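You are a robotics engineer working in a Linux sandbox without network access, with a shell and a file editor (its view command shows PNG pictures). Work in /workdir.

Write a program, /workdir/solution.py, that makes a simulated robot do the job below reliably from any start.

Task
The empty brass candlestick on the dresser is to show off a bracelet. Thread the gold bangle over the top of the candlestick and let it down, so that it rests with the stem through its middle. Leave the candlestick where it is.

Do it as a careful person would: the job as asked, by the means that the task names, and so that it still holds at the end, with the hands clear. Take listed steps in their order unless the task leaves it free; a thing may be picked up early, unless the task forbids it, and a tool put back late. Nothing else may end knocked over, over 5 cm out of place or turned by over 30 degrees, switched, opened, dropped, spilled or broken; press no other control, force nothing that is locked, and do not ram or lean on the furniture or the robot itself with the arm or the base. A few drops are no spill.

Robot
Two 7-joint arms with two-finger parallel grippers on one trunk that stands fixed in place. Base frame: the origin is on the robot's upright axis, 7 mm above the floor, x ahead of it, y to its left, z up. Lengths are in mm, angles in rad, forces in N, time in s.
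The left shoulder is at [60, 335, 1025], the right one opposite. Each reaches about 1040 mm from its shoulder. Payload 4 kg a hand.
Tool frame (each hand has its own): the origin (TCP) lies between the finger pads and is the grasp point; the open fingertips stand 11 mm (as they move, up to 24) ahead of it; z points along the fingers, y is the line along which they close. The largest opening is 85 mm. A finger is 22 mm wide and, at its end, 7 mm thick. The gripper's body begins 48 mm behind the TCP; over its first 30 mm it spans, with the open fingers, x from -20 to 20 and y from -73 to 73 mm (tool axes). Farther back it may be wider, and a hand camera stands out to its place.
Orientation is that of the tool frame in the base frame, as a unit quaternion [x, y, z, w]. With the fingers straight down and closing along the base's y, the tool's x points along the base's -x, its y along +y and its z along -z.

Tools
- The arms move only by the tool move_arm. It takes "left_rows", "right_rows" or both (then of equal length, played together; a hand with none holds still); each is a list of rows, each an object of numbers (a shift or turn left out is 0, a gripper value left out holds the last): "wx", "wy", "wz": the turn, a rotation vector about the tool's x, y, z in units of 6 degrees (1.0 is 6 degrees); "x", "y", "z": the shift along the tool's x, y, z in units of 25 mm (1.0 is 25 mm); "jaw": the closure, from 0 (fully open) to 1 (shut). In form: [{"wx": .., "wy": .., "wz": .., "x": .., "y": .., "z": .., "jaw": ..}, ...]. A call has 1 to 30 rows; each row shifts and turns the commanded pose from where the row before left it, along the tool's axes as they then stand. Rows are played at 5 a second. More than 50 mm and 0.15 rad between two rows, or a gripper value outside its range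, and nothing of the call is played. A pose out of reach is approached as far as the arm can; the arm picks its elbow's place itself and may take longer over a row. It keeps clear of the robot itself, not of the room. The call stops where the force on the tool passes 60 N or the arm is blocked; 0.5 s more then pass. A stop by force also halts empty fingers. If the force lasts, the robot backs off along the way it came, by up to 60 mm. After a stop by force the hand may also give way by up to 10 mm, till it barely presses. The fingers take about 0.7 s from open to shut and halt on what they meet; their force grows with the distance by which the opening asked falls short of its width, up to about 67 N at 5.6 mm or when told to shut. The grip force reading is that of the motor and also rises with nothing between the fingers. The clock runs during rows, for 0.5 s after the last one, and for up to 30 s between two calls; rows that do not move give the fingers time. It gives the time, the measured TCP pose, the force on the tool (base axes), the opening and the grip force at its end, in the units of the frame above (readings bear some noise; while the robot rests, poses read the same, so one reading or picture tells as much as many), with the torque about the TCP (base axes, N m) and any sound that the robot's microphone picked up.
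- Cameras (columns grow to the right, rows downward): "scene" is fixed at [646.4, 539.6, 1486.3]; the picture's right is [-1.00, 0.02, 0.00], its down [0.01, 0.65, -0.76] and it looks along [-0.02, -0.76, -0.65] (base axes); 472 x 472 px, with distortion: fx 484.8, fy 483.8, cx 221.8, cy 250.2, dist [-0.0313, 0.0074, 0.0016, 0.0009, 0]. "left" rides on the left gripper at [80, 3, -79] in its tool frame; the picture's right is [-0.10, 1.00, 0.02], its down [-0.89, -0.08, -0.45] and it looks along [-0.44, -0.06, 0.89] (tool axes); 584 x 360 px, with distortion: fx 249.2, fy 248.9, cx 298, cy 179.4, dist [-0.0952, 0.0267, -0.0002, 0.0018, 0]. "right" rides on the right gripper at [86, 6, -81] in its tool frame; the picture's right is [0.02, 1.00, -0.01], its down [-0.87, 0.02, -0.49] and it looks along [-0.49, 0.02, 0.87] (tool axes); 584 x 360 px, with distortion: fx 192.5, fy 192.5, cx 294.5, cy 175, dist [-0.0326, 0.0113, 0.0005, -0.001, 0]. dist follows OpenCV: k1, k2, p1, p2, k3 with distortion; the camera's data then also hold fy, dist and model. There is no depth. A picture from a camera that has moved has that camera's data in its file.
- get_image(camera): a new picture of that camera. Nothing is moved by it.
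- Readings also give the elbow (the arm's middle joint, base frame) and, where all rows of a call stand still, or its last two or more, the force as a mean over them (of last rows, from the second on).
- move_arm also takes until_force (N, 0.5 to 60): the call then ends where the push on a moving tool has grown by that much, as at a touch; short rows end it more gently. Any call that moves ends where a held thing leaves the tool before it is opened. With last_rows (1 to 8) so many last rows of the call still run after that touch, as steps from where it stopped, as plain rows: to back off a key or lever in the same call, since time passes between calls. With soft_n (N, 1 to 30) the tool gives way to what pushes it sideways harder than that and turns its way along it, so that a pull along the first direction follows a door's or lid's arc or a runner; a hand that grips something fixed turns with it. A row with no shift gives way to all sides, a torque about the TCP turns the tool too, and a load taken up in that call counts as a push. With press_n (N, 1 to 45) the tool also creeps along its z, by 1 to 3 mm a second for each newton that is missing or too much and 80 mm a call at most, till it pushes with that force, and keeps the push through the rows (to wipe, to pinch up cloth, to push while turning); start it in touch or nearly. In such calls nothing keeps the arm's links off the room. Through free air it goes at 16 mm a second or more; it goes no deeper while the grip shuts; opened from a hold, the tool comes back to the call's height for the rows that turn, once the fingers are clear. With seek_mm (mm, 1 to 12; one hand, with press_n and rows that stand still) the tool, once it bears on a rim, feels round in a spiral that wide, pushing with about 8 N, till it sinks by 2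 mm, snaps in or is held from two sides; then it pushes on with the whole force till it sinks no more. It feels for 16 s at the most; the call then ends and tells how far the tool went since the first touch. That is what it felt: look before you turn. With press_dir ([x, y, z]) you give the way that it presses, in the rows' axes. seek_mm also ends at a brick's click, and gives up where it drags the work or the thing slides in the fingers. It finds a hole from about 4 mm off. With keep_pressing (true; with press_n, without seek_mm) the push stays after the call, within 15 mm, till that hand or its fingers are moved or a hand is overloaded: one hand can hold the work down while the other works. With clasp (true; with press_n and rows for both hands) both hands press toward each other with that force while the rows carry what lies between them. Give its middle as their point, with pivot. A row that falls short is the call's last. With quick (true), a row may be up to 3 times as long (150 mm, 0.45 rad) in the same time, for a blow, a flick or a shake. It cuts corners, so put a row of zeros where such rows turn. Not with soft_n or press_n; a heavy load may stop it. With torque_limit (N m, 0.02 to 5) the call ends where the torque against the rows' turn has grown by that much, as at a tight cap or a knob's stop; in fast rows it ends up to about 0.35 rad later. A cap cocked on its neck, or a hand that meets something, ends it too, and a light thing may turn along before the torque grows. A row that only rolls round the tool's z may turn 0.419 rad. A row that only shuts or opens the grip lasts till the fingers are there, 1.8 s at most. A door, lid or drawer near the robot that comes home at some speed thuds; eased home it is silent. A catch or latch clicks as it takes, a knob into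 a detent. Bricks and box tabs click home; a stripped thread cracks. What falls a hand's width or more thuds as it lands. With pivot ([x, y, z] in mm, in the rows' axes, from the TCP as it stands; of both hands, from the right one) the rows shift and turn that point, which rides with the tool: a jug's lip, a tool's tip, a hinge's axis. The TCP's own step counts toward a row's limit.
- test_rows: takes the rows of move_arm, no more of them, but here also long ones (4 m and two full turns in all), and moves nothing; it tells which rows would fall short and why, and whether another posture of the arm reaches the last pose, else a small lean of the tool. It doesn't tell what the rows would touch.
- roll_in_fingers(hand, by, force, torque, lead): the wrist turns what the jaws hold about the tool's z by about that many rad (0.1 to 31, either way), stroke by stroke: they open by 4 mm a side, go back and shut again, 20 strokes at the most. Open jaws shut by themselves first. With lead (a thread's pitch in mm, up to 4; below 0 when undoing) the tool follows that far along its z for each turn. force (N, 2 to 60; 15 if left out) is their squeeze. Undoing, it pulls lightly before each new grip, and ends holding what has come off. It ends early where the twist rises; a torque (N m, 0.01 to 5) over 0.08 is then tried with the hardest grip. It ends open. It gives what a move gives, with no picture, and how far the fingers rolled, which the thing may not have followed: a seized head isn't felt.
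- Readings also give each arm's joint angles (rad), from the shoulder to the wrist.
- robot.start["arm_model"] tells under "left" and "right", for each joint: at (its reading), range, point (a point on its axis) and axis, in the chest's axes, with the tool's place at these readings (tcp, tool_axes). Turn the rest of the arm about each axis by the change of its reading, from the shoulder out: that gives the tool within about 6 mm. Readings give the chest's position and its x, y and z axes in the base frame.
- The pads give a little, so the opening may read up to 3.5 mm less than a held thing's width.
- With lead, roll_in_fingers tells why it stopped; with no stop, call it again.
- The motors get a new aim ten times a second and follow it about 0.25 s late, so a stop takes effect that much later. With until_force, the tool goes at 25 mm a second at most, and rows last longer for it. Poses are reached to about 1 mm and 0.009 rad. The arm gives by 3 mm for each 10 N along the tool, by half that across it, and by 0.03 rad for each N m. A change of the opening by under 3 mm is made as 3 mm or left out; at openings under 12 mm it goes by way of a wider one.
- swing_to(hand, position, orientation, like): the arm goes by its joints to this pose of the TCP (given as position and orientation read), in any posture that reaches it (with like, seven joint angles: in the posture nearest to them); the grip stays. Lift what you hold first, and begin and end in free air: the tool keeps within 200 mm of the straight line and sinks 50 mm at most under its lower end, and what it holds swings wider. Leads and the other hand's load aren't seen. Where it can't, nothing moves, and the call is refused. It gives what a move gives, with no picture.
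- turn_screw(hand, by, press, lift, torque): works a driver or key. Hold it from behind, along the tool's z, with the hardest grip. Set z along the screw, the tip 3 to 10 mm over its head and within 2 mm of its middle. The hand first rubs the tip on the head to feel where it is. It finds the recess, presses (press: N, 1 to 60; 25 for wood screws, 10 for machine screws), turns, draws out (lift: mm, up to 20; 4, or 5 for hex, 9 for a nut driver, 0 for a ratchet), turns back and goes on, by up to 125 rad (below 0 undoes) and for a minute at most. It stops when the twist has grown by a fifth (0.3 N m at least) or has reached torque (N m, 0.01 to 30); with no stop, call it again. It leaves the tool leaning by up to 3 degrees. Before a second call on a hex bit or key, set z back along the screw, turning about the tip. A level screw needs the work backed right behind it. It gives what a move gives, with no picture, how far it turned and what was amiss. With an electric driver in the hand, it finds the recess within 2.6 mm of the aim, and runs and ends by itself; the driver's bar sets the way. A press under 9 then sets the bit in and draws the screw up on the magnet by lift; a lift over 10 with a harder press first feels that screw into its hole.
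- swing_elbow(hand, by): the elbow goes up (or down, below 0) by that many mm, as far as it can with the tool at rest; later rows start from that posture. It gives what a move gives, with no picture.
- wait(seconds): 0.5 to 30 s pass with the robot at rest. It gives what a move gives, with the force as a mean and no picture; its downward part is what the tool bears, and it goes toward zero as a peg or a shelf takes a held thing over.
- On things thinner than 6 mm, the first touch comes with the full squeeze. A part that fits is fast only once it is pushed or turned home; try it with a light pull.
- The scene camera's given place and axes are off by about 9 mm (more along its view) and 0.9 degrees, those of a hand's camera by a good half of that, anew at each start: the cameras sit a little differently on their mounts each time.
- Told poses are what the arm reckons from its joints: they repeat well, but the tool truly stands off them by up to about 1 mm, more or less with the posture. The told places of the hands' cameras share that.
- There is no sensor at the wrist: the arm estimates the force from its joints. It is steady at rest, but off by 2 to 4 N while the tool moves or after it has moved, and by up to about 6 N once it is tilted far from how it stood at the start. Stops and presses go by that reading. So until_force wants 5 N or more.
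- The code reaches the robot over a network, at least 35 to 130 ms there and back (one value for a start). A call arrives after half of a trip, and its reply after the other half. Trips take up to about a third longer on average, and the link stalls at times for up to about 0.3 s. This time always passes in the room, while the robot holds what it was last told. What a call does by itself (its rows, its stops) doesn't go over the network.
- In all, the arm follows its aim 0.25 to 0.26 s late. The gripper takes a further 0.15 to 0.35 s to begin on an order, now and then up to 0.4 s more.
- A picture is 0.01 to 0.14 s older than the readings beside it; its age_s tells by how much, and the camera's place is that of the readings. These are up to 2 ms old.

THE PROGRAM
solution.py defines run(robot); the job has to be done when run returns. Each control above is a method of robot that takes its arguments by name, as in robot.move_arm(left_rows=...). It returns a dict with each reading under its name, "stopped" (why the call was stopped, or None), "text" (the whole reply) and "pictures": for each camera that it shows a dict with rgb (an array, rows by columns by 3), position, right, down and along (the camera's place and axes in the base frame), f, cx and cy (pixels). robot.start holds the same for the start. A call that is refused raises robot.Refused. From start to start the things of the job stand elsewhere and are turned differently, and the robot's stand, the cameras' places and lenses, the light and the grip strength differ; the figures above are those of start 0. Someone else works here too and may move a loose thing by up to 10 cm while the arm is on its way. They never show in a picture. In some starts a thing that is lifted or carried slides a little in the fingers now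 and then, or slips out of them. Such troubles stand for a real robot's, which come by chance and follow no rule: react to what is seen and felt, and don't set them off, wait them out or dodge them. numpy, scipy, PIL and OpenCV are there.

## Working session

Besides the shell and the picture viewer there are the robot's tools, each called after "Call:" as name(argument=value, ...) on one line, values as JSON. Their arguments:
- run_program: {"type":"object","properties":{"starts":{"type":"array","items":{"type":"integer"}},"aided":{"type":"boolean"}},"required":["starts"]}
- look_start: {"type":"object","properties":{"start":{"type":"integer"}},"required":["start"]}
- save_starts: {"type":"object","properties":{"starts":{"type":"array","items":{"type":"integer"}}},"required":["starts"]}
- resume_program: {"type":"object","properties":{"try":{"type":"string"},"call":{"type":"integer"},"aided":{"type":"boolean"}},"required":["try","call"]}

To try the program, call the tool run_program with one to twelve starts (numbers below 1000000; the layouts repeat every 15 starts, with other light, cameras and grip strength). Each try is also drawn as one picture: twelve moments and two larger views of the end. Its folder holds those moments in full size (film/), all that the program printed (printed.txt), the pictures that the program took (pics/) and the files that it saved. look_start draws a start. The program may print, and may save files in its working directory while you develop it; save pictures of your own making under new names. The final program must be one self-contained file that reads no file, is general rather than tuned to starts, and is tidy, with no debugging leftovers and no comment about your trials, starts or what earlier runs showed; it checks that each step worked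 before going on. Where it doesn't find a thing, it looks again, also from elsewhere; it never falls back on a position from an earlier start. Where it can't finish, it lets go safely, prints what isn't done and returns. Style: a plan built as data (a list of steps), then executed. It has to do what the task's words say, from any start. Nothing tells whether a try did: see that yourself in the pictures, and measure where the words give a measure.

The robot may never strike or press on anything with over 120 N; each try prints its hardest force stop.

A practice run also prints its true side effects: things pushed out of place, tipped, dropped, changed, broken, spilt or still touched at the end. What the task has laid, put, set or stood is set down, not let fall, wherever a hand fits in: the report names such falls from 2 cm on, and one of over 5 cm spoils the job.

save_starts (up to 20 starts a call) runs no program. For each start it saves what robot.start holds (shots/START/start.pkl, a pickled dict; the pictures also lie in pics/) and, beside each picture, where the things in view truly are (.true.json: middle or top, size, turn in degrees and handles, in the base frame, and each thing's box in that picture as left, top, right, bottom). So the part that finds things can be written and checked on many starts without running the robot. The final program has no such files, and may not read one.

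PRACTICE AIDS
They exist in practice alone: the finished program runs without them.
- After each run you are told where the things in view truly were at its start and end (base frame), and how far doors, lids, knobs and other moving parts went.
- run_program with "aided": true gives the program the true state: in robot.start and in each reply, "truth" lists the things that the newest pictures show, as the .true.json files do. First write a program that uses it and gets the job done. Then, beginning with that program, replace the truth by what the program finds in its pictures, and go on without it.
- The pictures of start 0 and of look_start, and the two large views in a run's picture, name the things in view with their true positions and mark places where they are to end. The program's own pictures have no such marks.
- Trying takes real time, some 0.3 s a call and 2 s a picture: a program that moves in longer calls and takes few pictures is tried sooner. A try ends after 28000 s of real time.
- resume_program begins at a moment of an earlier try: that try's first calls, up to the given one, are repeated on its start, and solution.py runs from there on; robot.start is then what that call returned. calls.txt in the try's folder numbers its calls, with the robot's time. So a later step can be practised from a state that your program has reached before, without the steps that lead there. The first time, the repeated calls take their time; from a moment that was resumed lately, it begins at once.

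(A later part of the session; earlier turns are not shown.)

```bash
cd /workdir/dev && cat src/b_move.py
```

```text
# ---------------------------------------------------------------------------------------------------------------------
# Hands and arms
# ---------------------------------------------------------------------------------------------------------------------

OPEN = 85.3
PINCH_OPENING = 26
HELP_TILT = 25
CARRY_TILT = 63                     # flat enough for the hand and its camera to pass beside the cup
HANDOVER_LIFT = 15


def forward(heading):
    return np.array([np.cos(np.radians(heading)), np.sin(np.radians(heading)), 0])


def fingertip(opening):
    """How far the fingertips stand ahead of the TCP."""
    return np.sqrt(57.5 ** 2 - (opening / 2 - 5.5) ** 2) - 33


class Pose(NamedTuple):
    """A hand with its camera on top, tilted from straight down toward its heading; its point `grip` is at `point`."""
    point: np.ndarray
    heading: float
    tilt: float
    grip: np.ndarray = np.zeros(3)
    opening: float = OPEN

    @property
    def axes(self):
        (ch, ct), (sh, st) = np.cos(np.radians(self[1:3])), np.sin(np.radians(self[1:3]))
        return np.array([[ct * ch, sh, st * ch], [ct * sh, -ch, st * sh], [st, 0, -ct]])

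    @property
    def tcp(self):
        return self.point - self.axes @ self.grip

    def moved(self, up=0.0, back=0.0):
        return self._replace(point=self.point + up * UP - back * forward(self.heading))

    def about(self, grip):
        """The same pose, told by another point of the tool."""
        return self._replace(point=self.tcp + self.axes @ grip, grip=grip)


def trace(poses, step):
    """The way through these poses, without the first, in parts of at most `step` mm and 7 degrees."""
    way = []
    for a, b in zip(poses, poses[1:]):
        a = a.about(b.grip)
        shift, turn, lean = b.point - a.point, b.heading - a.heading, b.tilt - a.tilt
        parts = int(np.ceil(max(np.linalg.norm(shift) / step, np.hypot(turn, lean) / 7, 1)))
        way += [b._replace(point=a.point + s * shift, heading=a.heading + s * turn, tilt=a.tilt + s * lean)
                for s in np.arange(1, parts + 1) / parts]
    return way


def pinch_pose(bangle, heading, tilt, side):
    """The pads' lower corners on the top, astride the bangle's wall; its middle is to the right for side 1."""
    pose = Pose(bangle.centre, heading, tilt, opening=PINCH_OPENING)
    from_corner = bangle.thickness / 2 * UP + (45 - tilt) / 10 * forward(heading)
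    return pose._replace(grip=[-11, side * bangle.radius, fingertip(bangle.thickness)] + from_corner @ pose.axes)


def carry_pose(bangle, point, heading):
    """The pads on both sides of the level bangle, whose middle is at `point`."""
    grip = np.array([-3, 0, fingertip(bangle.width) - 10])
    return Pose(point, heading, CARRY_TILT, grip, min(OPEN, bangle.width + 16))


def hand_balls(opening):
    """Balls (x, y, z, radius; tool frame) that cover the hand, its cameras and the wrist."""
    pad, tip = opening / 2, fingertip(opening)
    finger, knuckle = np.array([0, pad + 17, tip - 48, 14]), np.array([0, 50 + pad / 5, -68 - pad / 3, 14])
    half = [(5, pad + 4, tip - 6, 7), (-5, pad + 4, tip - 6, 7), (0, pad + 6, tip - 19, 11),
            (0, pad + 11, tip - 33, 13), finger, (finger + knuckle) / 2, knuckle, (0, 26, -72, 23), (57, 22, -152, 30)]
    middle = [(-28, 0, -100, 27), (76, 0, -102, 29)] + [(0, 0, -z, 40 + z / 50) for z in range(115, 345, 28)]
    return np.vstack([half, np.multiply(half, [1, -1, 1, 1]), middle])


class Link:
    """The robot's controls and its newest readings."""

    def __init__(self, robot):
        self.robot, self.readings = robot, robot.start

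    def order(self, control, **arguments):
        """Calls a control that moves; gives why it was stopped, or None."""
        try:
            self.readings = getattr(self.robot, control)(**arguments)
        except self.robot.Refused as refusal:
            raise Setback(f"{control} was refused ({refusal})") from refusal
        return self.readings["stopped"]

    def play(self, rows, **options):
        """Plays rows of any length, given by hand; gives why they were stopped, or None."""
        count = max(map(len, rows.values()))
        for first in range(0, count, 30):
            parts = {hand + "_rows": (some + [{}] * count)[first:min(first + 30, count)] for hand, some in rows.items()}
            stopped = self.order("move_arm", **parts, **options)
            if stopped:
                return stopped
        return None


class Arm:
    def __init__(self, link, name):
        self.link, self.name, self.side = link, name, 1 if name == "left" else -1
        start = link.robot.start
        model, chest = start["arm_model"][name], np.array(start["chest axes"])
        self.angles, self.ranges = np.array(model["at"]), np.array(model["range"])
        self.points = np.vstack([model["point"], model["tcp"]]) @ chest + start["chest position"]
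        self.lines = np.vstack([model["axis"], model["tool_axes"]]) @ chest
        self.shoulder = self.points[1]
        upper_arm, forearm, self.hand_length = np.linalg.norm(np.diff(self.points[1::2], axis=0), axis=1)
        self.span = upper_arm + forearm - 4
        self.park = Pose(np.array([500.0, 400 * self.side, 1300]), -10 * self.side, 50)
        self.camera_shift = None
        self.held = 0.0             # the width of what the fingers hold
        self.taken_at = None        # the pose in which that can be laid down again
        self.way_out = []           # rising poses that lead the hand clear of what it works on

    def reading(self, name):
        return np.array(self.link.readings[f"{self.name}_{name}"])

    @property
    def axes(self):
        return Rotation.from_quat(self.reading("orientation")).as_matrix()

    @property
    def pose(self):
        axes = self.axes
        heading, tilt = np.degrees([np.arctan2(axes[0, 1], -axes[1, 1]), np.arctan2(axes[2, 0], -axes[2, 2])])
        return Pose(self.reading("position"), heading, tilt, opening=float(self.reading("grip_width")))

    def bearing(self, point):
        x, y, _ = point - self.shoulder
        return np.degrees(np.arctan2(y, x))

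    def wrist(self, pose):
        return pose.point - pose.axes @ (pose.grip + self.hand_length * UP)

    def reaches(self, pose):
        return 265 < np.linalg.norm(self.wrist(pose) - self.shoulder) < self.span

    def eased(self, pose):
        """The pose, with the hand straightened out just far enough for the arm to reach it; or None."""
        turn, lean = self.bearing(pose.point) - pose.heading, 76 - pose.tilt
        trials = (pose._replace(heading=pose.heading + s * turn, tilt=pose.tilt + s * lean)
                  for s in np.linspace(0, 1, 26))
        return next(filter(self.reaches, trials), None)

    def balls(self, pose):
        """Balls (x, y, z, radius) that cover the hand and the forearm in this pose."""
        hand, wrist = hand_balls(pose.opening), self.wrist(pose)
        hand[:, :3] = pose.tcp + hand[:, :3] @ pose.axes.T
        inward = (self.shoulder - wrist) / np.linalg.norm(self.shoulder - wrist)
        return np.vstack([hand] + [np.r_[wrist + along * inward, 48] for along in (50, 100, 150, 200)])

    def posture(self, pose):
        """Joint angles that reach the pose with the elbow up and a little outward."""
        angles = np.array([0, 0.3, 0, 1.6, 0, 0.3, 0])
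        for remaining in range(80, 0, -1):
            points, lines = self.points.copy(), self.lines.copy()
            for i in range(7):
                turn = Rotation.from_rotvec(lines[i] * (angles[i] - self.angles[i]))
                points[i:], lines[i:] = points[i] + turn.apply(points[i:] - points[i]), turn.apply(lines[i:])
            error = np.r_[(pose.tcp - points[7]) / 300, Rotation.from_matrix(pose.axes @ lines[7:]).as_rotvec()]
            jacobian = np.hstack([np.cross(lines[:7], points[7] - points[:7]) / 300, lines[:7]]).T
            inverse = jacobian.T @ np.linalg.inv(jacobian @ jacobian.T + 1e-3 * np.eye(6))
            elbow = np.r_[np.cross(lines[:3], points[3] - points[:3]) @ [0, 0.3 * self.side, 1] / 800, np.zeros(4)]
            change = inverse @ error + (elbow - inverse @ jacobian @ elbow) * (remaining > 10)
            angles = np.clip(angles + change * 0.3 / max(0.3, np.abs(change).max()), *(self.ranges + [0.03, -0.03]).T)
        return angles

    def rows(self, poses, step):
        tcp, axes, rows = self.reading("position"), self.axes, []
        for pose in trace([self.pose, *poses], step):
            shift = (pose.tcp - tcp) @ axes / 25
            turn = Rotation.from_matrix(axes.T @ pose.axes).as_rotvec(degrees=True) / 6
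            rows.append(dict(zip(("x", "y", "z", "wx", "wy", "wz"), np.r_[shift, turn].tolist())))
            tcp, axes = pose.tcp, pose.axes
        return rows

    def check_hold(self):
        if self.held and self.reading("grip_width") < max(self.held - 6, self.held / 2):
            self.held = 0.0
            raise Setback(f"the bangle has slipped out of the {self.name} hand")

    def check_at(self, pose):
        if np.linalg.norm(self.reading("position") - pose.tcp) > 8:
            raise Setback(f"the {self.name} hand did not get where it was sent")

    def follow(self, *poses, step=35, touch=None):
        """Moves through the poses. With `touch` (N) it ends at a touch, and tells whether there was one."""
        stopped = self.link.play({self.name: self.rows(poses, step)}, **({"until_force": touch} if touch else {}))
        self.check_hold()
        if stopped and not (touch and "force" in stopped):
            raise Setback(f"the {self.name} hand was {stopped}")
        if not stopped:
            self.check_at(poses[-1])
        return bool(stopped)

    def swing(self, pose):
        """Goes to a pose in free air by the joints, which also unwinds the arm."""
        self.link.order("swing_to", hand=self.name, position=pose.tcp.tolist(), like=self.posture(pose).tolist(),
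                        orientation=Rotation.from_matrix(pose.axes).as_quat().tolist())
        self.check_at(pose)

    def set_jaws(self, opening):
        """Drives the fingers toward this opening; gives the one at which they halt."""
        rows = {self.name: [{"jaw": float(np.clip(1 - opening / OPEN, 0, 1))}]}
        if self.link.play(rows):
            self.link.play(rows)
        return float(self.reading("grip_width"))

    def open(self, opening):
        self.held = 0.0
        if self.set_jaws(opening) < opening - 5:
            raise Setback(f"the {self.name} hand did not open")

    def look(self):
        picture = self.link.robot.get_image(camera=self.name)["pictures"][self.name]
        if self.camera_shift is None and self.pose.opening > OPEN - 2:
            self.camera_shift = camera_shift(View(picture), self.reading("position"), self.axes, self.pose.opening)
        return View(picture, 0.0 if self.camera_shift is None else self.axes @ self.camera_shift)


# ---------------------------------------------------------------------------------------------------------------------
# Finding room for the hands
# ---------------------------------------------------------------------------------------------------------------------

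AMPLE, ENOUGH, NONE = 30, 8, -8     # gaps to things, whose mapped shapes err on the large side


class Choice(NamedTuple):
    gap: float = -np.inf
    strain: float = 0.0             # what else speaks against it, weighed in mm of gap
    how: object = None

    @property
    def merit(self):
        return min(self.gap, AMPLE) - self.strain


def strain(degrees):
    return 0.05 * abs(degrees) + 0.002 * degrees ** 2


def best(choices):
    return max(choices, key=lambda choice: choice.merit, default=Choice())


def pinch_way(arm, pose):
    """From the pose for a first look at the bangle down to the pinch."""
    return [arm.eased(pose.moved(up=120, back=20)), arm.eased(pose.moved(up=35)), pose]


def carry_way(pose):
    """From where the carrier waits, beside the helper, to where it takes the bangle."""
    return [pose.moved(up=30, back=70), pose]


def stem_way(arm, stick, pose):
    """From the pose for a look at the cup, through the bangle, down the stem to the foot."""
    foot = pose._replace(point=stick.at(0.1))
    rise = 0.9 * stick.height
    poses = [foot.moved(up=rise + 60, back=25)] + [foot.moved(up=up) for up in np.linspace(rise + 25, 0, 11)]
    return [arm.eased(pose) for pose in poses] if arm.reaches(foot) else [None]


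class Space(NamedTuple):
    room: Room
    stick: Candlestick = None

    def gaps(self, arm, poses, load=0.0):
        """For each pose, the least gap between the things and the hand, which bears a ring of radius `load`."""
        balls = np.array([arm.balls(pose) for pose in poses])
        if load:
            balls = np.hstack([balls, [np.c_[pose.point + load * circle(8), np.full(8, 5)] for pose in poses]])
        points = balls[..., :3].reshape(-1, 3)
        distance = self.room.distance(points)
        if self.stick:
            share = (points[:, 2] - self.stick.base[2]) / self.stick.height
            radius = np.interp(share, [0, 0.14], [FOOT, STEM[:, 1].max()]) * self.stick.height
            aside = np.maximum(level_distance(points, self.stick.base) - radius, 0)
            distance = np.minimum(distance, np.hypot(aside, np.maximum(share - 1, 0) * self.stick.height))
        return (distance.reshape(len(poses), -1) - balls[..., 3]).min(1)

    def gap(self, arm, way):
        """The least gap along a way; minus infinity if the arm cannot go it."""
        if not all(pose and arm.reaches(pose) for pose in way):
            return -np.inf
        return self.gaps(arm, way[:1] + trace(way, 25)).min()

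    def route(self, arm, goal, load=0.0):
        """The lowest free way from where the hand is: up, across and down to the goal."""
        start = arm.pose.about(goal.grip)
        routes = []
        for lift in range(40, 600, 40):
            corners = [arm.eased(end.moved(up=max(0, self.room.top + lift - end.point[2]))) for end in (start, goal)]
            if all(corners):
                gaps = self.gaps(arm, [start] + trace([start, *corners, goal], 20), load)
                if gaps.min() > min(gaps[0], gaps[-1], 0) + NONE:
                    routes.append(((np.maximum(AMPLE - gaps, 0) ** 2).sum() + lift / 2, corners + [goal]))
        if not routes:
            raise Setback(f"there is no free way for the {arm.name} hand")
        return min(routes, key=lambda route: route[0])[1]

    def threading(self, carrier, bangle):
        """The heading with which the carrier best goes down the stem."""
        def choice(turn):
            way = stem_way(carrier, self.stick, carry_pose(bangle, self.stick.base, bearing + turn))
            return Choice(Space(self.room).gap(carrier, way), strain(turn) + strain(bearing) / 2, bearing + turn)

        bearing = carrier.bearing(self.stick.base)
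        return best(map(choice, range(-70, 71, 2)))

    def handover(self, carrier, helper, bangle):
        """The carrier's heading with which it best takes the bangle from the helper, who stands square to it."""
        def choice(turn):
            heading = carrier.bearing(bangle.centre) + turn
            pinch = pinch_pose(bangle, heading - 90 * helper.side, HELP_TILT, helper.side)
            if not -10 <= heading * helper.side <= 95 or not helper.reaches(pinch.moved(up=35)):
                return Choice()
            carry = carry_pose(bangle, bangle.centre + HANDOVER_LIFT * UP, heading)
            way = carry_way(carry)
            gap = min(self.gap(helper, pinch_way(helper, pinch)),
                      self.gap(carrier, [way[0].moved(up=100), *way, carry.moved(up=100)]))
            return Choice(gap, strain(turn), heading)

        return best(map(choice, range(-60, 61, 5)))

    def pinching(self, arm, bangle, tilt, side):
        """The heading with which this hand best pinches the bangle, or lays it down."""
        def choice(turn):
            pose = pinch_pose(bangle, arm.bearing(bangle.centre) + turn, tilt, side)
            if not arm.reaches(pose.moved(up=35, back=-10)):
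                return Choice()
            return Choice(self.gap(arm, pinch_way(arm, pose)), strain(turn), (arm, pose.heading, tilt, side))

        return best(map(choice, range(-80, 81, 10)))

    def free_spot(self, carrier, helper, bangle, pinch):
        """A near place with room for the handover, and the heading with which the pinching hand lays it there."""
        def choice(spot):
            moved = bangle._replace(centre=spot)
            laying = self.pinching(arm, moved, tilt, side)
            if laying.gap < ENOUGH:
                return Choice()
            return Choice(min(laying.gap, self.handover(carrier, helper, moved).gap),
                          0.02 * level_distance(spot, bangle.centre), (spot, laying.how[1]))

        arm, _, tilt, side = pinch
        spots = np.mgrid[620:760:45, -250:251:50, 0:1].reshape(3, -1).T + bangle.centre[2] * UP
        free = (self.room.inset(spots) > 85) & (self.room.distance(spots + 15 * UP) > 60)
        return best(map(choice, spots[free & (level_distance(spots, self.stick.base) > 100)]))
```

```bash
cd /workdir/dev && cat src/c_job.py; cat mk.sh footer.py data2.py; ls ../runs
```

```text
# ---------------------------------------------------------------------------------------------------------------------
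# The steps
# ---------------------------------------------------------------------------------------------------------------------

# Where the hands look from: x, y outward, heading inward. The first row is before the dresser, the others above it.
FRONT_ROW = [(500, 570, 5), (490, 350, 10), (500, 130, 0)]
SPARE_ROW = [(600, 130, 0), (600, 300, 10)]
REAR_ROW = [(630, 140, 0), (750, 140, 10), (770, 400, 5)]
BANGLE_HEIGHTS = np.arange(650, 951, 5.0)
MOVED = 20                          # a thing this far from its mapped place has been moved
SEARCH = 140                        # how far round that place it is looked for


class Job:
    """What is known of the dresser, and the actions from which plans are made."""

    def __init__(self, robot):
        self.link = Link(robot)
        self.arms = Arm(self.link, "left"), Arm(self.link, "right")
        self.felt_top = None        # the top's height, once a hand has touched it
        self.views = []
        self.room = self.bangle = self.stick = None
        self.pinch = None           # the pinching hand's pose on the bangle
        self.carry = None           # the carrier's pose, told by the bangle's middle
        self.done = False

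    @property
    def space(self):
        return Space(self.room, self.stick)

    def travel(self, arm, goal):
        arm.follow(*self.space.route(arm, goal, self.bangle.radius if arm.held else 0), step=25 if arm.held else 35)

    # Looking

    def look_from(self, stations, z, aside, room=None):
        """Pictures of both hands from each station; given a room, only from those with a free way."""
        for x, y, inward in stations:
            poses = {arm: Pose(np.array([x, y * arm.side + aside, z]), -inward * arm.side, 50) for arm in self.arms}
            poses = {arm: arm.eased(pose) for arm, pose in poses.items()}
            going = [arm for arm in self.arms if not room or Space(room).gap(arm, [arm.pose, poses[arm]]) > AMPLE]
            stopped = going and self.link.play({arm.name: arm.rows([poses[arm]], 40) for arm in going})
            if stopped:
                raise Setback(f"the hands were {stopped}")
            self.views += [arm.look() for arm in going]

    def look_from_front(self, aside):
        self.views = []
        x, y, inward = FRONT_ROW[0]
        for arm in self.arms:
            arm.swing(Pose(np.array([x, y * arm.side + aside, 1300]), -inward * arm.side, 50))
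        self.look_from(FRONT_ROW, 1300, aside)

    def look_from_above(self, aside):
        top = self.felt_top
        if top is None:
            bangle = find_bangle(self.views, BANGLE_HEIGHTS)
            if not bangle:
                self.look_from(SPARE_ROW, 1340, aside)
                bangle = find_bangle(self.views, BANGLE_HEIGHTS)
            if not bangle:
                raise Setback("the bangle was not seen")
            top = bangle.centre[2]
        self.room = Room(self.views, top, [])
        self.look_from(REAR_ROW, top + 440, aside, self.room)

    def map_dresser(self):
        self.bangle = find_bangle(self.views, BANGLE_HEIGHTS if self.felt_top is None else [self.felt_top + 3])
        top = self.room.top
        if self.bangle and self.felt_top is None:
            top = self.bangle.centre[2] - self.bangle.thickness / 2
        self.stick = find_candlestick(self.views, top)
        if not self.stick:
            raise Setback("no standing candlestick was seen")
        if self.bangle and level_distance(self.bangle.centre, self.stick.base) < self.bangle.radius:
            self.bangle = None
        known = [(self.bangle.centre, self.bangle.radius + 15)] if self.bangle else []
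        self.room = Room(self.views, top, known + [(self.stick.base, FOOT * self.stick.height + 12)])

    def look_at_bangle(self, arm):
        """Corrects the lying bangle's place from close by."""
        found = refind_bangle(arm.look(), self.bangle, SEARCH)
        if not found or level_distance(found.centre, self.bangle.centre) > MOVED:
            raise Setback("the bangle is no longer where it was seen")
        self.bangle = found

    def look_past_bangle(self, arm):
        """Notes where the bangle now sits in the fingers; gives the view with the bangle blanked out."""
        view, tcp = arm.look(), arm.reading("position")
        held = self.bangle._replace(centre=tcp + arm.axes @ self.carry.grip)
        held = refind_bangle(view, held, 12) or held
        self.carry = self.carry._replace(grip=(held.centre - tcp) @ arm.axes)
        outline = view.pixels(held.centre + held.radius * RING_POINTS).round().astype(np.int32)
        width = int(1.5 * held.thickness * view.f / view.distance(held.centre))
        covered = cv2.polylines(np.zeros(view.gold.shape, np.uint8), [outline], True, 1, width) > 0
        view.gold[covered] = view.light[covered] = np.nan
        return view

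    # Taking the bangle

    def reach_for_bangle(self, arm, heading, tilt, side):
        """Sets the open fingers astride the bangle's wall and feels for the top."""
        arm.open(PINCH_OPENING)
        high = pinch_way(arm, pinch_pose(self.bangle, heading, tilt, side))[0]
        self.travel(arm, high)
        self.look_at_bangle(arm)
        low = pinch_pose(self.bangle, heading, tilt, side).moved(up=35)
        arm.way_out = [low, high]
        arm.follow(low, step=20)
        self.look_at_bangle(arm)
        pose = pinch_pose(self.bangle, heading, tilt, side)
        if not arm.follow(pose.moved(up=25), pose.moved(up=-28), step=2.5, touch=6):
            raise Setback("the top was not felt under the bangle")
        rise = arm.pose.about(pose.grip).point[2] - pose.point[2]
        arm.follow(pose.moved(up=rise + 3))
        self.bangle = self.bangle._replace(centre=self.bangle.centre + rise * UP)
        self.look_at_bangle(arm)
        self.pinch = pinch_pose(self.bangle, heading, tilt, side)

    def stand_by(self, carrier, heading):
        self.carry = carry_pose(self.bangle, self.bangle.centre + HANDOVER_LIFT * UP, heading)
        carrier.open(self.carry.opening)
        self.travel(carrier, carry_way(self.carry)[0])
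        carrier.way_out = [carry_way(self.carry)[0]]

    def pinch_bangle(self, arm):
        arm.follow(self.pinch.moved(up=3), self.pinch, step=2, touch=6)
        width = arm.set_jaws(0)
        if not 2.5 < width < 12:
            raise Setback(f"the fingers halted at {width:.1f} mm, which is not the bangle's wall")
        arm.held, arm.taken_at = width, self.pinch
        self.felt_top = self.bangle.centre[2] - self.bangle.thickness / 2
        self.stick = Candlestick(np.r_[self.stick.base[:2], self.felt_top], self.stick.at(1)[2] - self.felt_top)

    def hand_over(self, helper, carrier):
        self.look_at_bangle(helper)
        self.carry = self.carry._replace(point=self.bangle.centre + HANDOVER_LIFT * UP)
        carrier.follow(self.carry, step=15)
        helper.follow(helper.pose.moved(up=HANDOVER_LIFT), step=8)
        width = carrier.set_jaws(self.bangle.width - 14)
        if abs(width - self.bangle.width) > 7:
            raise Setback(f"the fingers halted at {width:.1f} mm, which is not the bangle's width")
        carrier.held, carrier.taken_at, carrier.way_out = width, self.carry.moved(up=-7), []
        helper.open(PINCH_OPENING)

    def lay_down(self, arm, pose):
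        """Lays the held bangle on the bare top."""
        self.travel(arm, pose.moved(up=12))
        arm.way_out = [pose.moved(up=35)]
        if not arm.follow(pose.moved(up=-15), step=2.5, touch=6):
            raise Setback("the top was not felt")
        arm.open(pose.opening)

    # Threading it

    def line_up(self, arm, heading):
        """Brings the bangle above the cup, until two close pictures agree on where the candlestick stands."""
        for _ in range(4):
            self.carry = self.carry._replace(heading=heading)
            self.travel(arm, self.stem_way(arm)[0])
            views = [self.look_past_bangle(arm)]
            found = refind_candlestick(views, self.stick, SEARCH)
            if found and level_distance(found.base, self.stick.base) < MOVED:
                self.stick = found
                arm.follow(self.stem_way(arm)[1], step=15)
                views.append(self.look_past_bangle(arm))
                found = refind_candlestick(views, self.stick, 6)
                if found and outline_score(views[1], found.base, found.height, 4) > CANDLESTICK_SEEN:
                    self.stick = found
                    return
            self.travel(arm, arm.eased(self.stem_way(arm)[0].moved(up=60, back=130)) or arm.pose)
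            found = refind_candlestick([views[-1], self.look_past_bangle(arm)], self.stick, SEARCH)
            if not found:
                break
            self.stick = found
            threading = self.space.threading(arm, self.bangle)
            if threading.gap < NONE:
                raise Setback(f"the candlestick now stands where the {arm.name} hand cannot go down it")
            heading = threading.how
        raise Setback("the candlestick is no longer where it was seen")

    def stem_way(self, arm):
        """The way down the stem as things now stand, the hand turned a little if its reach demands it."""
        turn = np.sign(arm.bearing(self.stick.base) - self.carry.heading)
        for degrees in range(12):
            way = stem_way(arm, self.stick, self.carry._replace(heading=self.carry.heading + turn * degrees))
            if all(way):
                return way
        raise Setback(f"the candlestick is out of the {arm.name} hand's reach")

    def let_down(self, arm):
        """Goes down the stem in stages, centring the bangle anew for each, until the foot is felt."""
        for first, last in ((1, 3), (3, 6), (6, 9), (9, 11)):
            way = self.stem_way(arm)
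            arm.way_out = way[::-1]
            if last < len(way) - 1:
                if all(arm.follow(*way[start:last + 1], step=5, touch=10) for start in (first, last)):
                    raise Setback("the way down the stem is blocked")
                self.look_past_bangle(arm)
        arm.follow(way[first], way[last].moved(up=12), step=10)
        for _ in range(2):
            touched = arm.follow(way[last].moved(up=-18), step=2, touch=5)
            if touched and arm.pose.about(self.carry.grip).point[2] < way[last].point[2] + 8:
                return
        raise Setback("the candlestick's foot was not felt where it should be")

    def let_go(self, arm):
        arm.open(self.carry.opening)
        self.get_clear(arm)

    def inspect(self, arm, heading):
        """Looks down the stem to see that the candlestick stands and that the bangle lies round it."""
        pose = stem_way(arm, self.stick, Pose(self.stick.base, heading, CARRY_TILT, np.array([0, 0, 12])))[0]
        if pose and np.linalg.norm(pose.tcp - arm.pose.tcp) > 30:
            self.travel(arm, pose)
        view = arm.look()
        found = refind_candlestick([view], self.stick, SEARCH)
        if not found:
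            raise Setback("the candlestick is not seen standing")
        self.done = True

    # Leaving

    def get_clear(self, arm):
        way = [pose for pose in arm.way_out if pose.tcp[2] > arm.reading("position")[2] + 3]
        if way:
            arm.follow(*way, step=22)
        arm.way_out = []

    def withdraw(self, arm):
        """Lays back what the hand still holds and takes the open hand away from the dresser."""
        if arm.held:
            if level_distance(arm.pose.tcp, arm.taken_at.tcp) > MOVED:
                self.get_clear(arm)
            self.lay_down(arm, arm.taken_at)
        elif arm.way_out and arm.pose.opening < arm.way_out[0].opening - 3:
            arm.open(arm.way_out[0].opening)
        self.get_clear(arm)
        if self.room and np.linalg.norm(arm.pose.tcp - arm.park.tcp) > 10:
            self.travel(arm, arm.park._replace(opening=arm.pose.opening))
        if arm.pose.opening < OPEN - 2:
            arm.open(OPEN)


# ---------------------------------------------------------------------------------------------------------------------
# The plans
# ---------------------------------------------------------------------------------------------------------------------

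ROUNDS = 8


class Step(NamedTuple):
    name: str
    action: Callable
    arguments: tuple = ()


def survey_plan(job, aside):
    return [Step("look from the front", job.look_from_front, (aside,)),
            Step("look from above", job.look_from_above, (aside,)),
            Step("map the dresser", job.map_dresser),
            *[Step(f"withdraw the {arm.name} hand", job.withdraw, (arm,)) for arm in job.arms],
            *[Step(f"unwind the {arm.name} arm", arm.swing, (arm.park,)) for arm in job.arms]]


def threading_plan(job, carrier, helper, taking, threading):
    """`taking` and `threading` are the carrier's headings at the bangle and at the candlestick."""
    return [Step("reach for the bangle", job.reach_for_bangle,
                 (helper, taking - 90 * helper.side, HELP_TILT, helper.side)),
            Step("bring the carrier near", job.stand_by, (carrier, taking)),
            Step("pinch the bangle", job.pinch_bangle, (helper,)),
            Step("hand it over", job.hand_over, (helper, carrier)),
            Step("withdraw the helper", job.withdraw, (helper,)),
            Step("bring it over the cup", job.line_up, (carrier, threading)),
            Step("let it down the stem", job.let_down, (carrier,)),
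            Step("let go of it", job.let_go, (carrier,)),
            Step("see that it lies round the stem", job.inspect, (carrier, threading))]


def shifting_plan(job, pinch, spot, heading):
    """Moves the bangle to a spot where both hands can get at it."""
    arm, _, tilt, side = pinch
    return [Step("reach for the bangle", job.reach_for_bangle, pinch),
            Step("pinch the bangle", job.pinch_bangle, (arm,)),
            Step("lay it where there is room", job.lay_down,
                 (arm, pinch_pose(job.bangle._replace(centre=spot), heading, tilt, side)))]


def work_plan(job):
    """What to do next, by what the survey has shown."""
    space, bangle = job.space, job.bangle or Bangle(job.stick.base, FOOT * job.stick.height - 6)
    casts = []
    for carrier, helper in (job.arms, job.arms[::-1]):
        threading = space.threading(carrier, bangle)
        taking = space.handover(carrier, helper, bangle) if job.bangle else Choice()
        merits = threading.merit, max(taking.merit, ENOUGH)
        casts.append((min(merits) + 0.1 * sum(merits), carrier, helper, taking, threading))
    _, carrier, helper, taking, threading = max(casts, key=lambda cast: cast[0])
    if threading.gap < NONE:
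        raise Setback("neither hand has room and reach to go down the stem")
    if not job.bangle:
        return [Step("look for the bangle round the stem", job.inspect, (carrier, threading.how))]
    if taking.gap < ENOUGH:
        pinch = best(space.pinching(arm, bangle, tilt, side)
                     for arm in job.arms for tilt in (30, 45, 60) for side in (1, -1))
        spot = space.free_spot(carrier, helper, bangle, pinch.how) if pinch.gap > max(taking.gap, NONE) else Choice()
        if spot.gap > ENOUGH:
            return shifting_plan(job, pinch.how, *spot.how)
    if taking.gap < NONE:
        raise Setback("the hands have no room or reach to take the bangle")
    return threading_plan(job, carrier, helper, taking.how, threading.how)


def execute(plan):
    for step in plan:
        try:
            step.action(*step.arguments)
        except Setback as setback:
            raise Setback(f"could not {step.name}: {setback}") from setback


def withdraw_hands(job):
    """Takes both hands away, an empty one first; tells whether they are clear."""
    for _ in range(3):
        try:
            execute([Step(f"withdraw the {arm.name} hand", job.withdraw, (arm,))
                     for arm in sorted(job.arms, key=lambda arm: arm.held)])
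            return True
        except Setback as setback:
            print(f"Setback: {setback}.")
    return False


def run(robot):
    job = Job(robot)
    for number in range(ROUNDS):
        try:
            execute(survey_plan(job, aside=(0, 35, -35)[number % 3]))
            execute(work_plan(job))
        except Setback as setback:
            print(f"Setback: {setback}.")
        if not withdraw_hands(job):
            print("Not done: the hands could not be taken fully away from the dresser.")
            break
        if job.done:
            break
    print("Done: the bangle rests round the candlestick's stem." if job.done else
          "Not done: the bangle was not seen resting round the candlestick's stem.")
#!/bin/sh
cd /workdir/dev
if [ "$1" = final ]; then cat src/*.py > ../solution.py; else cat src/*.py footer.py $1 > ../solution.py; fi
python -m py_compile ../solution.py && rm -rf ../__pycache__


_run, _execute = run, execute
def run(robot):
    import pickle, time, traceback
    global execute
    LOG = [('start', robot.start)]; tag = ['?']; out = open('out.txt', 'w'); jobs = []
    np.set_printoptions(precision=1, suppress=True, linewidth=250)
    class P:
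        start, Refused = robot.start, robot.Refused
        def __getattr__(s, n):
            def f(**k):
                r = getattr(robot, n)(**k); LOG.append((tag[0], r))
                for h in ('left', 'right'):
                    if n != 'get_image' and (h + '_rows' in k or k.get('hand') == h):
                        print('   ', n[:4], h[0], r['clock'], r[h + '_position'], 'F', r[h + '_ft_force'], 'w', r[h + '_grip_width'], np.array(r[h + '_joint angles']), np.array(r[h + '_elbow']).round(), (r['stopped'] or '')[:75], r.get('heard') or '', file=out)
                return r
            return f
    def execute(plan):
        for st in plan:
            tag[0] = st.name; t = time.process_time()
            print(st.name, [getattr(a, 'name', None) or (round(float(a), 1) if np.isscalar(a) else '') for a in st.arguments], file=out, flush=True)
            j = getattr(st.action, '__self__', None)
            try: _execute([st])
            finally:
                if isinstance(j, Job) and not st.name.startswith(('with', 'look from')): print('  =>', j.bangle, j.stick, j.carry and j.carry.grip, 'scores', [round(float(getattr(f, a, 0)), 2) for f, a in ((find_bangle, 'support'), (refind_bangle, 'score'), (best_candlestick, 'score'))], 'cpu', round(time.process_time() - t, 1), file=out, flush=True)
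    try: _run(P())
    finally: pickle.dump(LOG, open('log.pkl', 'wb')); out.close()
import pickle,glob,time,os,sys
for f in sorted(glob.glob('/workdir/dev/src/*.py')): exec(compile(open(f).read(),f,'exec'))
np.set_printoptions(precision=2,suppress=True,linewidth=220)
def load(d):
    L=pickle.load(open(d+'/log.pkl','rb')); out=[]; T={}
    cf=d+'/shift.pkl'; sh=pickle.load(open(cf,'rb')) if os.path.exists(cf) else {}
    for t,r in L:
        if 'clock' in r: last=r
        for x in r.get('truth',[]): T[x['name']]=x
        for h,p in r['pictures'].items():
            if h=='scene' or t=='start': continue
            tcp,R,w=np.array(last[h+'_position']),Rotation.from_quat(last[h+'_orientation']).as_matrix(),last[h+'_grip_width']
            if h not in sh: sh[h]=camera_shift(View(p),tcp,R,w)
            v=View(p,R@sh[h]); v.tag=t; v.h=h; v.tcp=tcp; v.R=R; v.w=w; v.T=dict(T); v.sh=sh[h]; v.pic=p; out.append(v)
    pickle.dump(sh,open(cf,'wb'))
    return out
def bgr(v):
    p=v.pic; lens=np.array([[p['f'],0,p['cx']],[0,p['fy'],p['cy']],[0,0,1]]); return cv2.undistort(np.ascontiguousarray(p['rgb'][...,::-1]),lens,np.array(p['dist']))
SV=sorted(glob.glob('/workdir/runs/009_*')+glob.glob('/workdir/runs/010_*'))+sorted(glob.glob('/workdir/runs/00[45]_*'))
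002_start10
003_start10
004_start10
005_start0
005_start1
005_start12
005_start13
005_start2
005_start3
005_start4
005_start5
005_start6
005_start7
005_start8
005_start9
006_start1
006_start12
006_start3
006_start4
006_start6
006_start9
007_start1
007_start12
007_start3
007_start4
007_start6
007_start9
008_start1
008_start12
008_start3
008_start4
008_start6
008_start9
009_start15
009_start16
009_start17
009_start18
009_start19
009_start20
009_start21
009_start22
010_start23
010_start24
010_start25
010_start26
010_start27
010_start28
010_start29
011_start30
011_start31
011_start40
```

Call:
run_program(starts=[0,1,2,3,4,5,6,7,8,9,11,12], aided=true)

```text
start 0: the program ran to its end; ended at 127 s after 61 calls; force stops 0; side effects: none; picture: runs/012_start0/film.png
truly, at the start (base frame, mm): bangle bracelet middle [757.0, 7.0, 736.0], turned -6.0 degrees; candlestick middle [850.0, 5.0, 820.0], turned -95.0 degrees
truly, at the end (base frame, mm): bangle bracelet middle [850.0, 6.0, 744.0], turned -1.0 degrees; candlestick middle [850.0, 5.0, 820.0], turned -94.0 degrees
truly, parts that move: top left far dresser drawer slides from 0 (shut) to 317 (open) mm: 0 at the start, 0 to 0 on the way, 0 at the end; top right far dresser drawer slides from 0 (shut) to 317 (open) mm: 0 at the start, 0 to 0 on the way, 0 at the end
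Done: the bangle rests round the candlestick's stem.

start 1: the program ran to its end; ended at 122 s after 61 calls; force stops 0; side effects: none; picture: runs/012_start1/film.png
truly, at the start (base frame, mm): bangle bracelet middle [708.0, 51.0, 828.0], turned 1.0 degrees; candlestick middle [965.0, 37.0, 922.0], turned 140.0 degrees
truly, at the end (base frame, mm): bangle bracelet middle [964.0, 35.0, 838.0], turned 16.0 degrees; candlestick middle [965.0, 37.0, 922.0], turned 140.0 degrees
truly, parts that move: top left far dresser drawer slides from 0 (shut) to 353 (open) mm: 0 at the start, 0 to 0 on the way, 0 at the end; top right far dresser drawer slides from 0 (shut) to 353 (open) mm: 0 at the start, 0 to 0 on the way, 0 at the end
Done: the bangle rests round the candlestick's stem.

start 2: the program ran to its end; ended at 116 s after 61 calls; force stops 0; side effects: none; picture: runs/012_start2/film.png
truly, at the start (base frame, mm): bangle bracelet middle [733.0, 154.0, 757.0], turned 4.0 degrees; candlestick middle [812.0, 70.0, 844.0], turned 97.0 degrees
truly, at the end (base frame, mm): bangle bracelet middle [815.0, 72.0, 766.0], turned -2.0 degrees; candlestick middle [813.0, 70.0, 844.0], turned 97.0 degrees
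Done: the bangle rests round the candlestick's stem.

start 3: the program ran to its end; ended at 123 s after 61 calls; force stops 0; side effects: none; picture: runs/012_start3/film.png
truly, at the start (base frame, mm): bangle bracelet middle [757.0, -7.0, 764.0], turned -4.0 degrees; candlestick middle [684.0, -304.0, 851.0], turned 51.0 degrees
truly, at the end (base frame, mm): bangle bracelet middle [681.0, -305.0, 773.0], turned -27.0 degrees; candlestick middle [685.0, -304.0, 851.0], turned 50.0 degrees
truly, parts that move: top left far dresser drawer slides from 0 (shut) to 328 (open) mm: 0 at the start, 0 to 0 on the way, 0 at the end; top right far dresser drawer slides from 0 (shut) to 328 (open) mm: 0 at the start, 0 to 0 on the way, 0 at the end
Done: the bangle rests round the candlestick's stem.

start 4: the program ran to its end; ended at 175 s after 92 calls; force stops 0; side effects: none; picture: runs/012_start4/film.png
truly, at the start (base frame, mm): bangle bracelet middle [683.0, 109.0, 859.0], turned 5.0 degrees; candlestick middle [907.0, -224.0, 960.0], turned 28.0 degrees
truly, at the end (base frame, mm): bangle bracelet middle [908.0, -225.0, 869.0], turned -42.0 degrees; candlestick middle [907.0, -225.0, 960.0], turned 29.0 degrees
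Setback: could not reach for the bangle: the bangle is no longer where it was seen.
Done: the bangle rests round the candlestick's stem.

start 5: the program ran to its end; ended at 626 s after 304 calls; force stops 0; side effects: none; picture: runs/012_start5/film.png
truly, at the start (base frame, mm): bangle bracelet middle [718.0, 149.0, 861.0], turned 3.0 degrees; candlestick middle [732.0, -63.0, 960.0], turned 22.0 degrees; hand cream box middle [623.0, 24.0, 948.0], turned -6.0 degrees
truly, at the end (base frame, mm): bangle bracelet middle [718.0, 149.0, 861.0], turned 3.0 degrees; candlestick middle [732.0, -63.0, 960.0], turned 22.0 degrees; syrup bottle middle [689.0, 373.0, 966.0], turned -37.0 degrees
Setback: could not bring the carrier near: the right hand did not get where it was sent.
Setback: could not bring the carrier near: the right hand did not get where it was sent.
Setback: could not bring the carrier near: the right hand did not get where it was sent.
Setback: could not bring the carrier near: the right hand did not get where it was sent.
Setback: could not bring the carrier near: the right hand did not get where it was sent.
Setback: could not bring the carrier near: the right hand did not get where it was sent.
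Setback: could not bring the carrier near: the right hand did not get where it was sent.
Setback: could not bring the carrier near: the right hand did not get where it was sent.
Not done: the bangle was not seen resting round the candlestick's stem.

start 6: the program ran to its end; ended at 402 s after 207 calls; force stops 0; side effects: none; picture: runs/012_start6/film.png
truly, at the start (base frame, mm): bangle bracelet middle [671.0, 145.0, 827.0], turned 6.0 degrees; candlestick middle [801.0, 111.0, 927.0], turned -22.0 degrees
truly, at the end (base frame, mm): bangle bracelet middle [799.0, 112.0, 838.0], turned 18.0 degrees; candlestick middle [801.0, 111.0, 927.0], turned -22.0 degrees
truly, parts that move: top left far dresser drawer slides from 0 (shut) to 356 (open) mm: 0 at the start, 0 to 0 on the way, 0 at the end; top right far dresser drawer slides from 0 (shut) to 356 (open) mm: 0 at the start, 0 to 0 on the way, 0 at the end
Setback: could not reach for the bangle: the bangle is no longer where it was seen.
Setback: could not bring it over the cup: the bangle has slipped out of the right hand.
Setback: could not bring it over the cup: the right hand did not get where it was sent.
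Done: the bangle rests round the candlestick's stem.

start 7: the program ran to its end; ended at 195 s after 96 calls; force stops 0; side effects: none; picture: runs/012_start7/film.png
truly, at the start (base frame, mm): bangle bracelet middle [710.0, 21.0, 761.0], turned 0.0 degrees; candlestick middle [656.0, -285.0, 848.0], turned 111.0 degrees
truly, at the end (base frame, mm): bangle bracelet middle [656.0, -284.0, 770.0], turned -22.0 degrees; candlestick middle [657.0, -285.0, 848.0], turned 111.0 degrees
Setback: could not reach for the bangle: the bangle is no longer where it was seen.
Done: the bangle rests round the candlestick's stem.

start 8: the program ran to its end; ended at 112 s after 60 calls; force stops 0; side effects: none; picture: runs/012_start8/film.png
truly, at the start (base frame, mm): bangle bracelet middle [718.0, 190.0, 866.0], turned 6.0 degrees; candlestick middle [939.0, -72.0, 965.0], turned 89.0 degrees
truly, at the end (base frame, mm): bangle bracelet middle [936.0, -73.0, 876.0], turned -7.0 degrees; candlestick middle [939.0, -73.0, 965.0], turned 89.0 degrees
truly, parts that move: top left far dresser drawer slides from 0 (shut) to 366 (open) mm: 0 at the start, 0 to 0 on the way, 0 at the end; top right far dresser drawer slides from 0 (shut) to 366 (open) mm: 0 at the start, 0 to 0 on the way, 0 at the end
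Done: the bangle rests round the candlestick's stem.

start 9: the program ran to its end; ended at 118 s after 60 calls; force stops 0; side effects: none; picture: runs/012_start9/film.png
truly, at the start (base frame, mm): bangle bracelet middle [733.0, -6.0, 847.0], turned -5.0 degrees; candlestick middle [656.0, -358.0, 947.0], turned 98.0 degrees
truly, at the end (base frame, mm): bangle bracelet middle [653.0, -358.0, 858.0], turned -33.0 degrees; candlestick middle [656.0, -358.0, 947.0], turned 98.0 degrees; room spray bottle middle [610.0, -207.0, 923.0], turned -179.0 degrees
Done: the bangle rests round the candlestick's stem.

start 11: the program ran to its end; ended at 350 s after 182 calls; force stops 0; side effects: none; picture: runs/012_start11/film.png
truly, at the start (base frame, mm): bangle bracelet middle [740.0, 45.0, 850.0], turned -5.0 degrees; candlestick middle [981.0, -10.0, 948.0], turned 150.0 degrees
truly, at the end (base frame, mm): bangle bracelet middle [981.0, -9.0, 860.0], turned 122.0 degrees; candlestick middle [982.0, -11.0, 948.0], turned 150.0 degrees
truly, parts that move: top left far dresser drawer slides from 0 (shut) to 364 (open) mm: 0 at the start, 0 to 0 on the way, 0 at the end
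Setback: could not reach for the bangle: the bangle is no longer where it was seen.
Setback: could not bring it over the cup: the bangle has slipped out of the right hand.
Done: the bangle rests round the candlestick's stem.

start 12: the program ran to its end; ended at 123 s after 61 calls; force stops 0; side effects: none; picture: runs/012_start12/film.png
truly, at the start (base frame, mm): bangle bracelet middle [691.0, 103.0, 753.0], turned 0.0 degrees; candlestick middle [650.0, -47.0, 844.0], turned -128.0 degrees
truly, at the end (base frame, mm): bangle bracelet middle [647.0, -45.0, 762.0], turned -28.0 degrees; candlestick middle [650.0, -47.0, 844.0], turned -128.0 degrees
truly, parts that move: top right far dresser drawer slides from 0 (shut) to 323 (open) mm: 0 at the start, 0 to 0 on the way, 0 at the end
Done: the bangle rests round the candlestick's stem.
```

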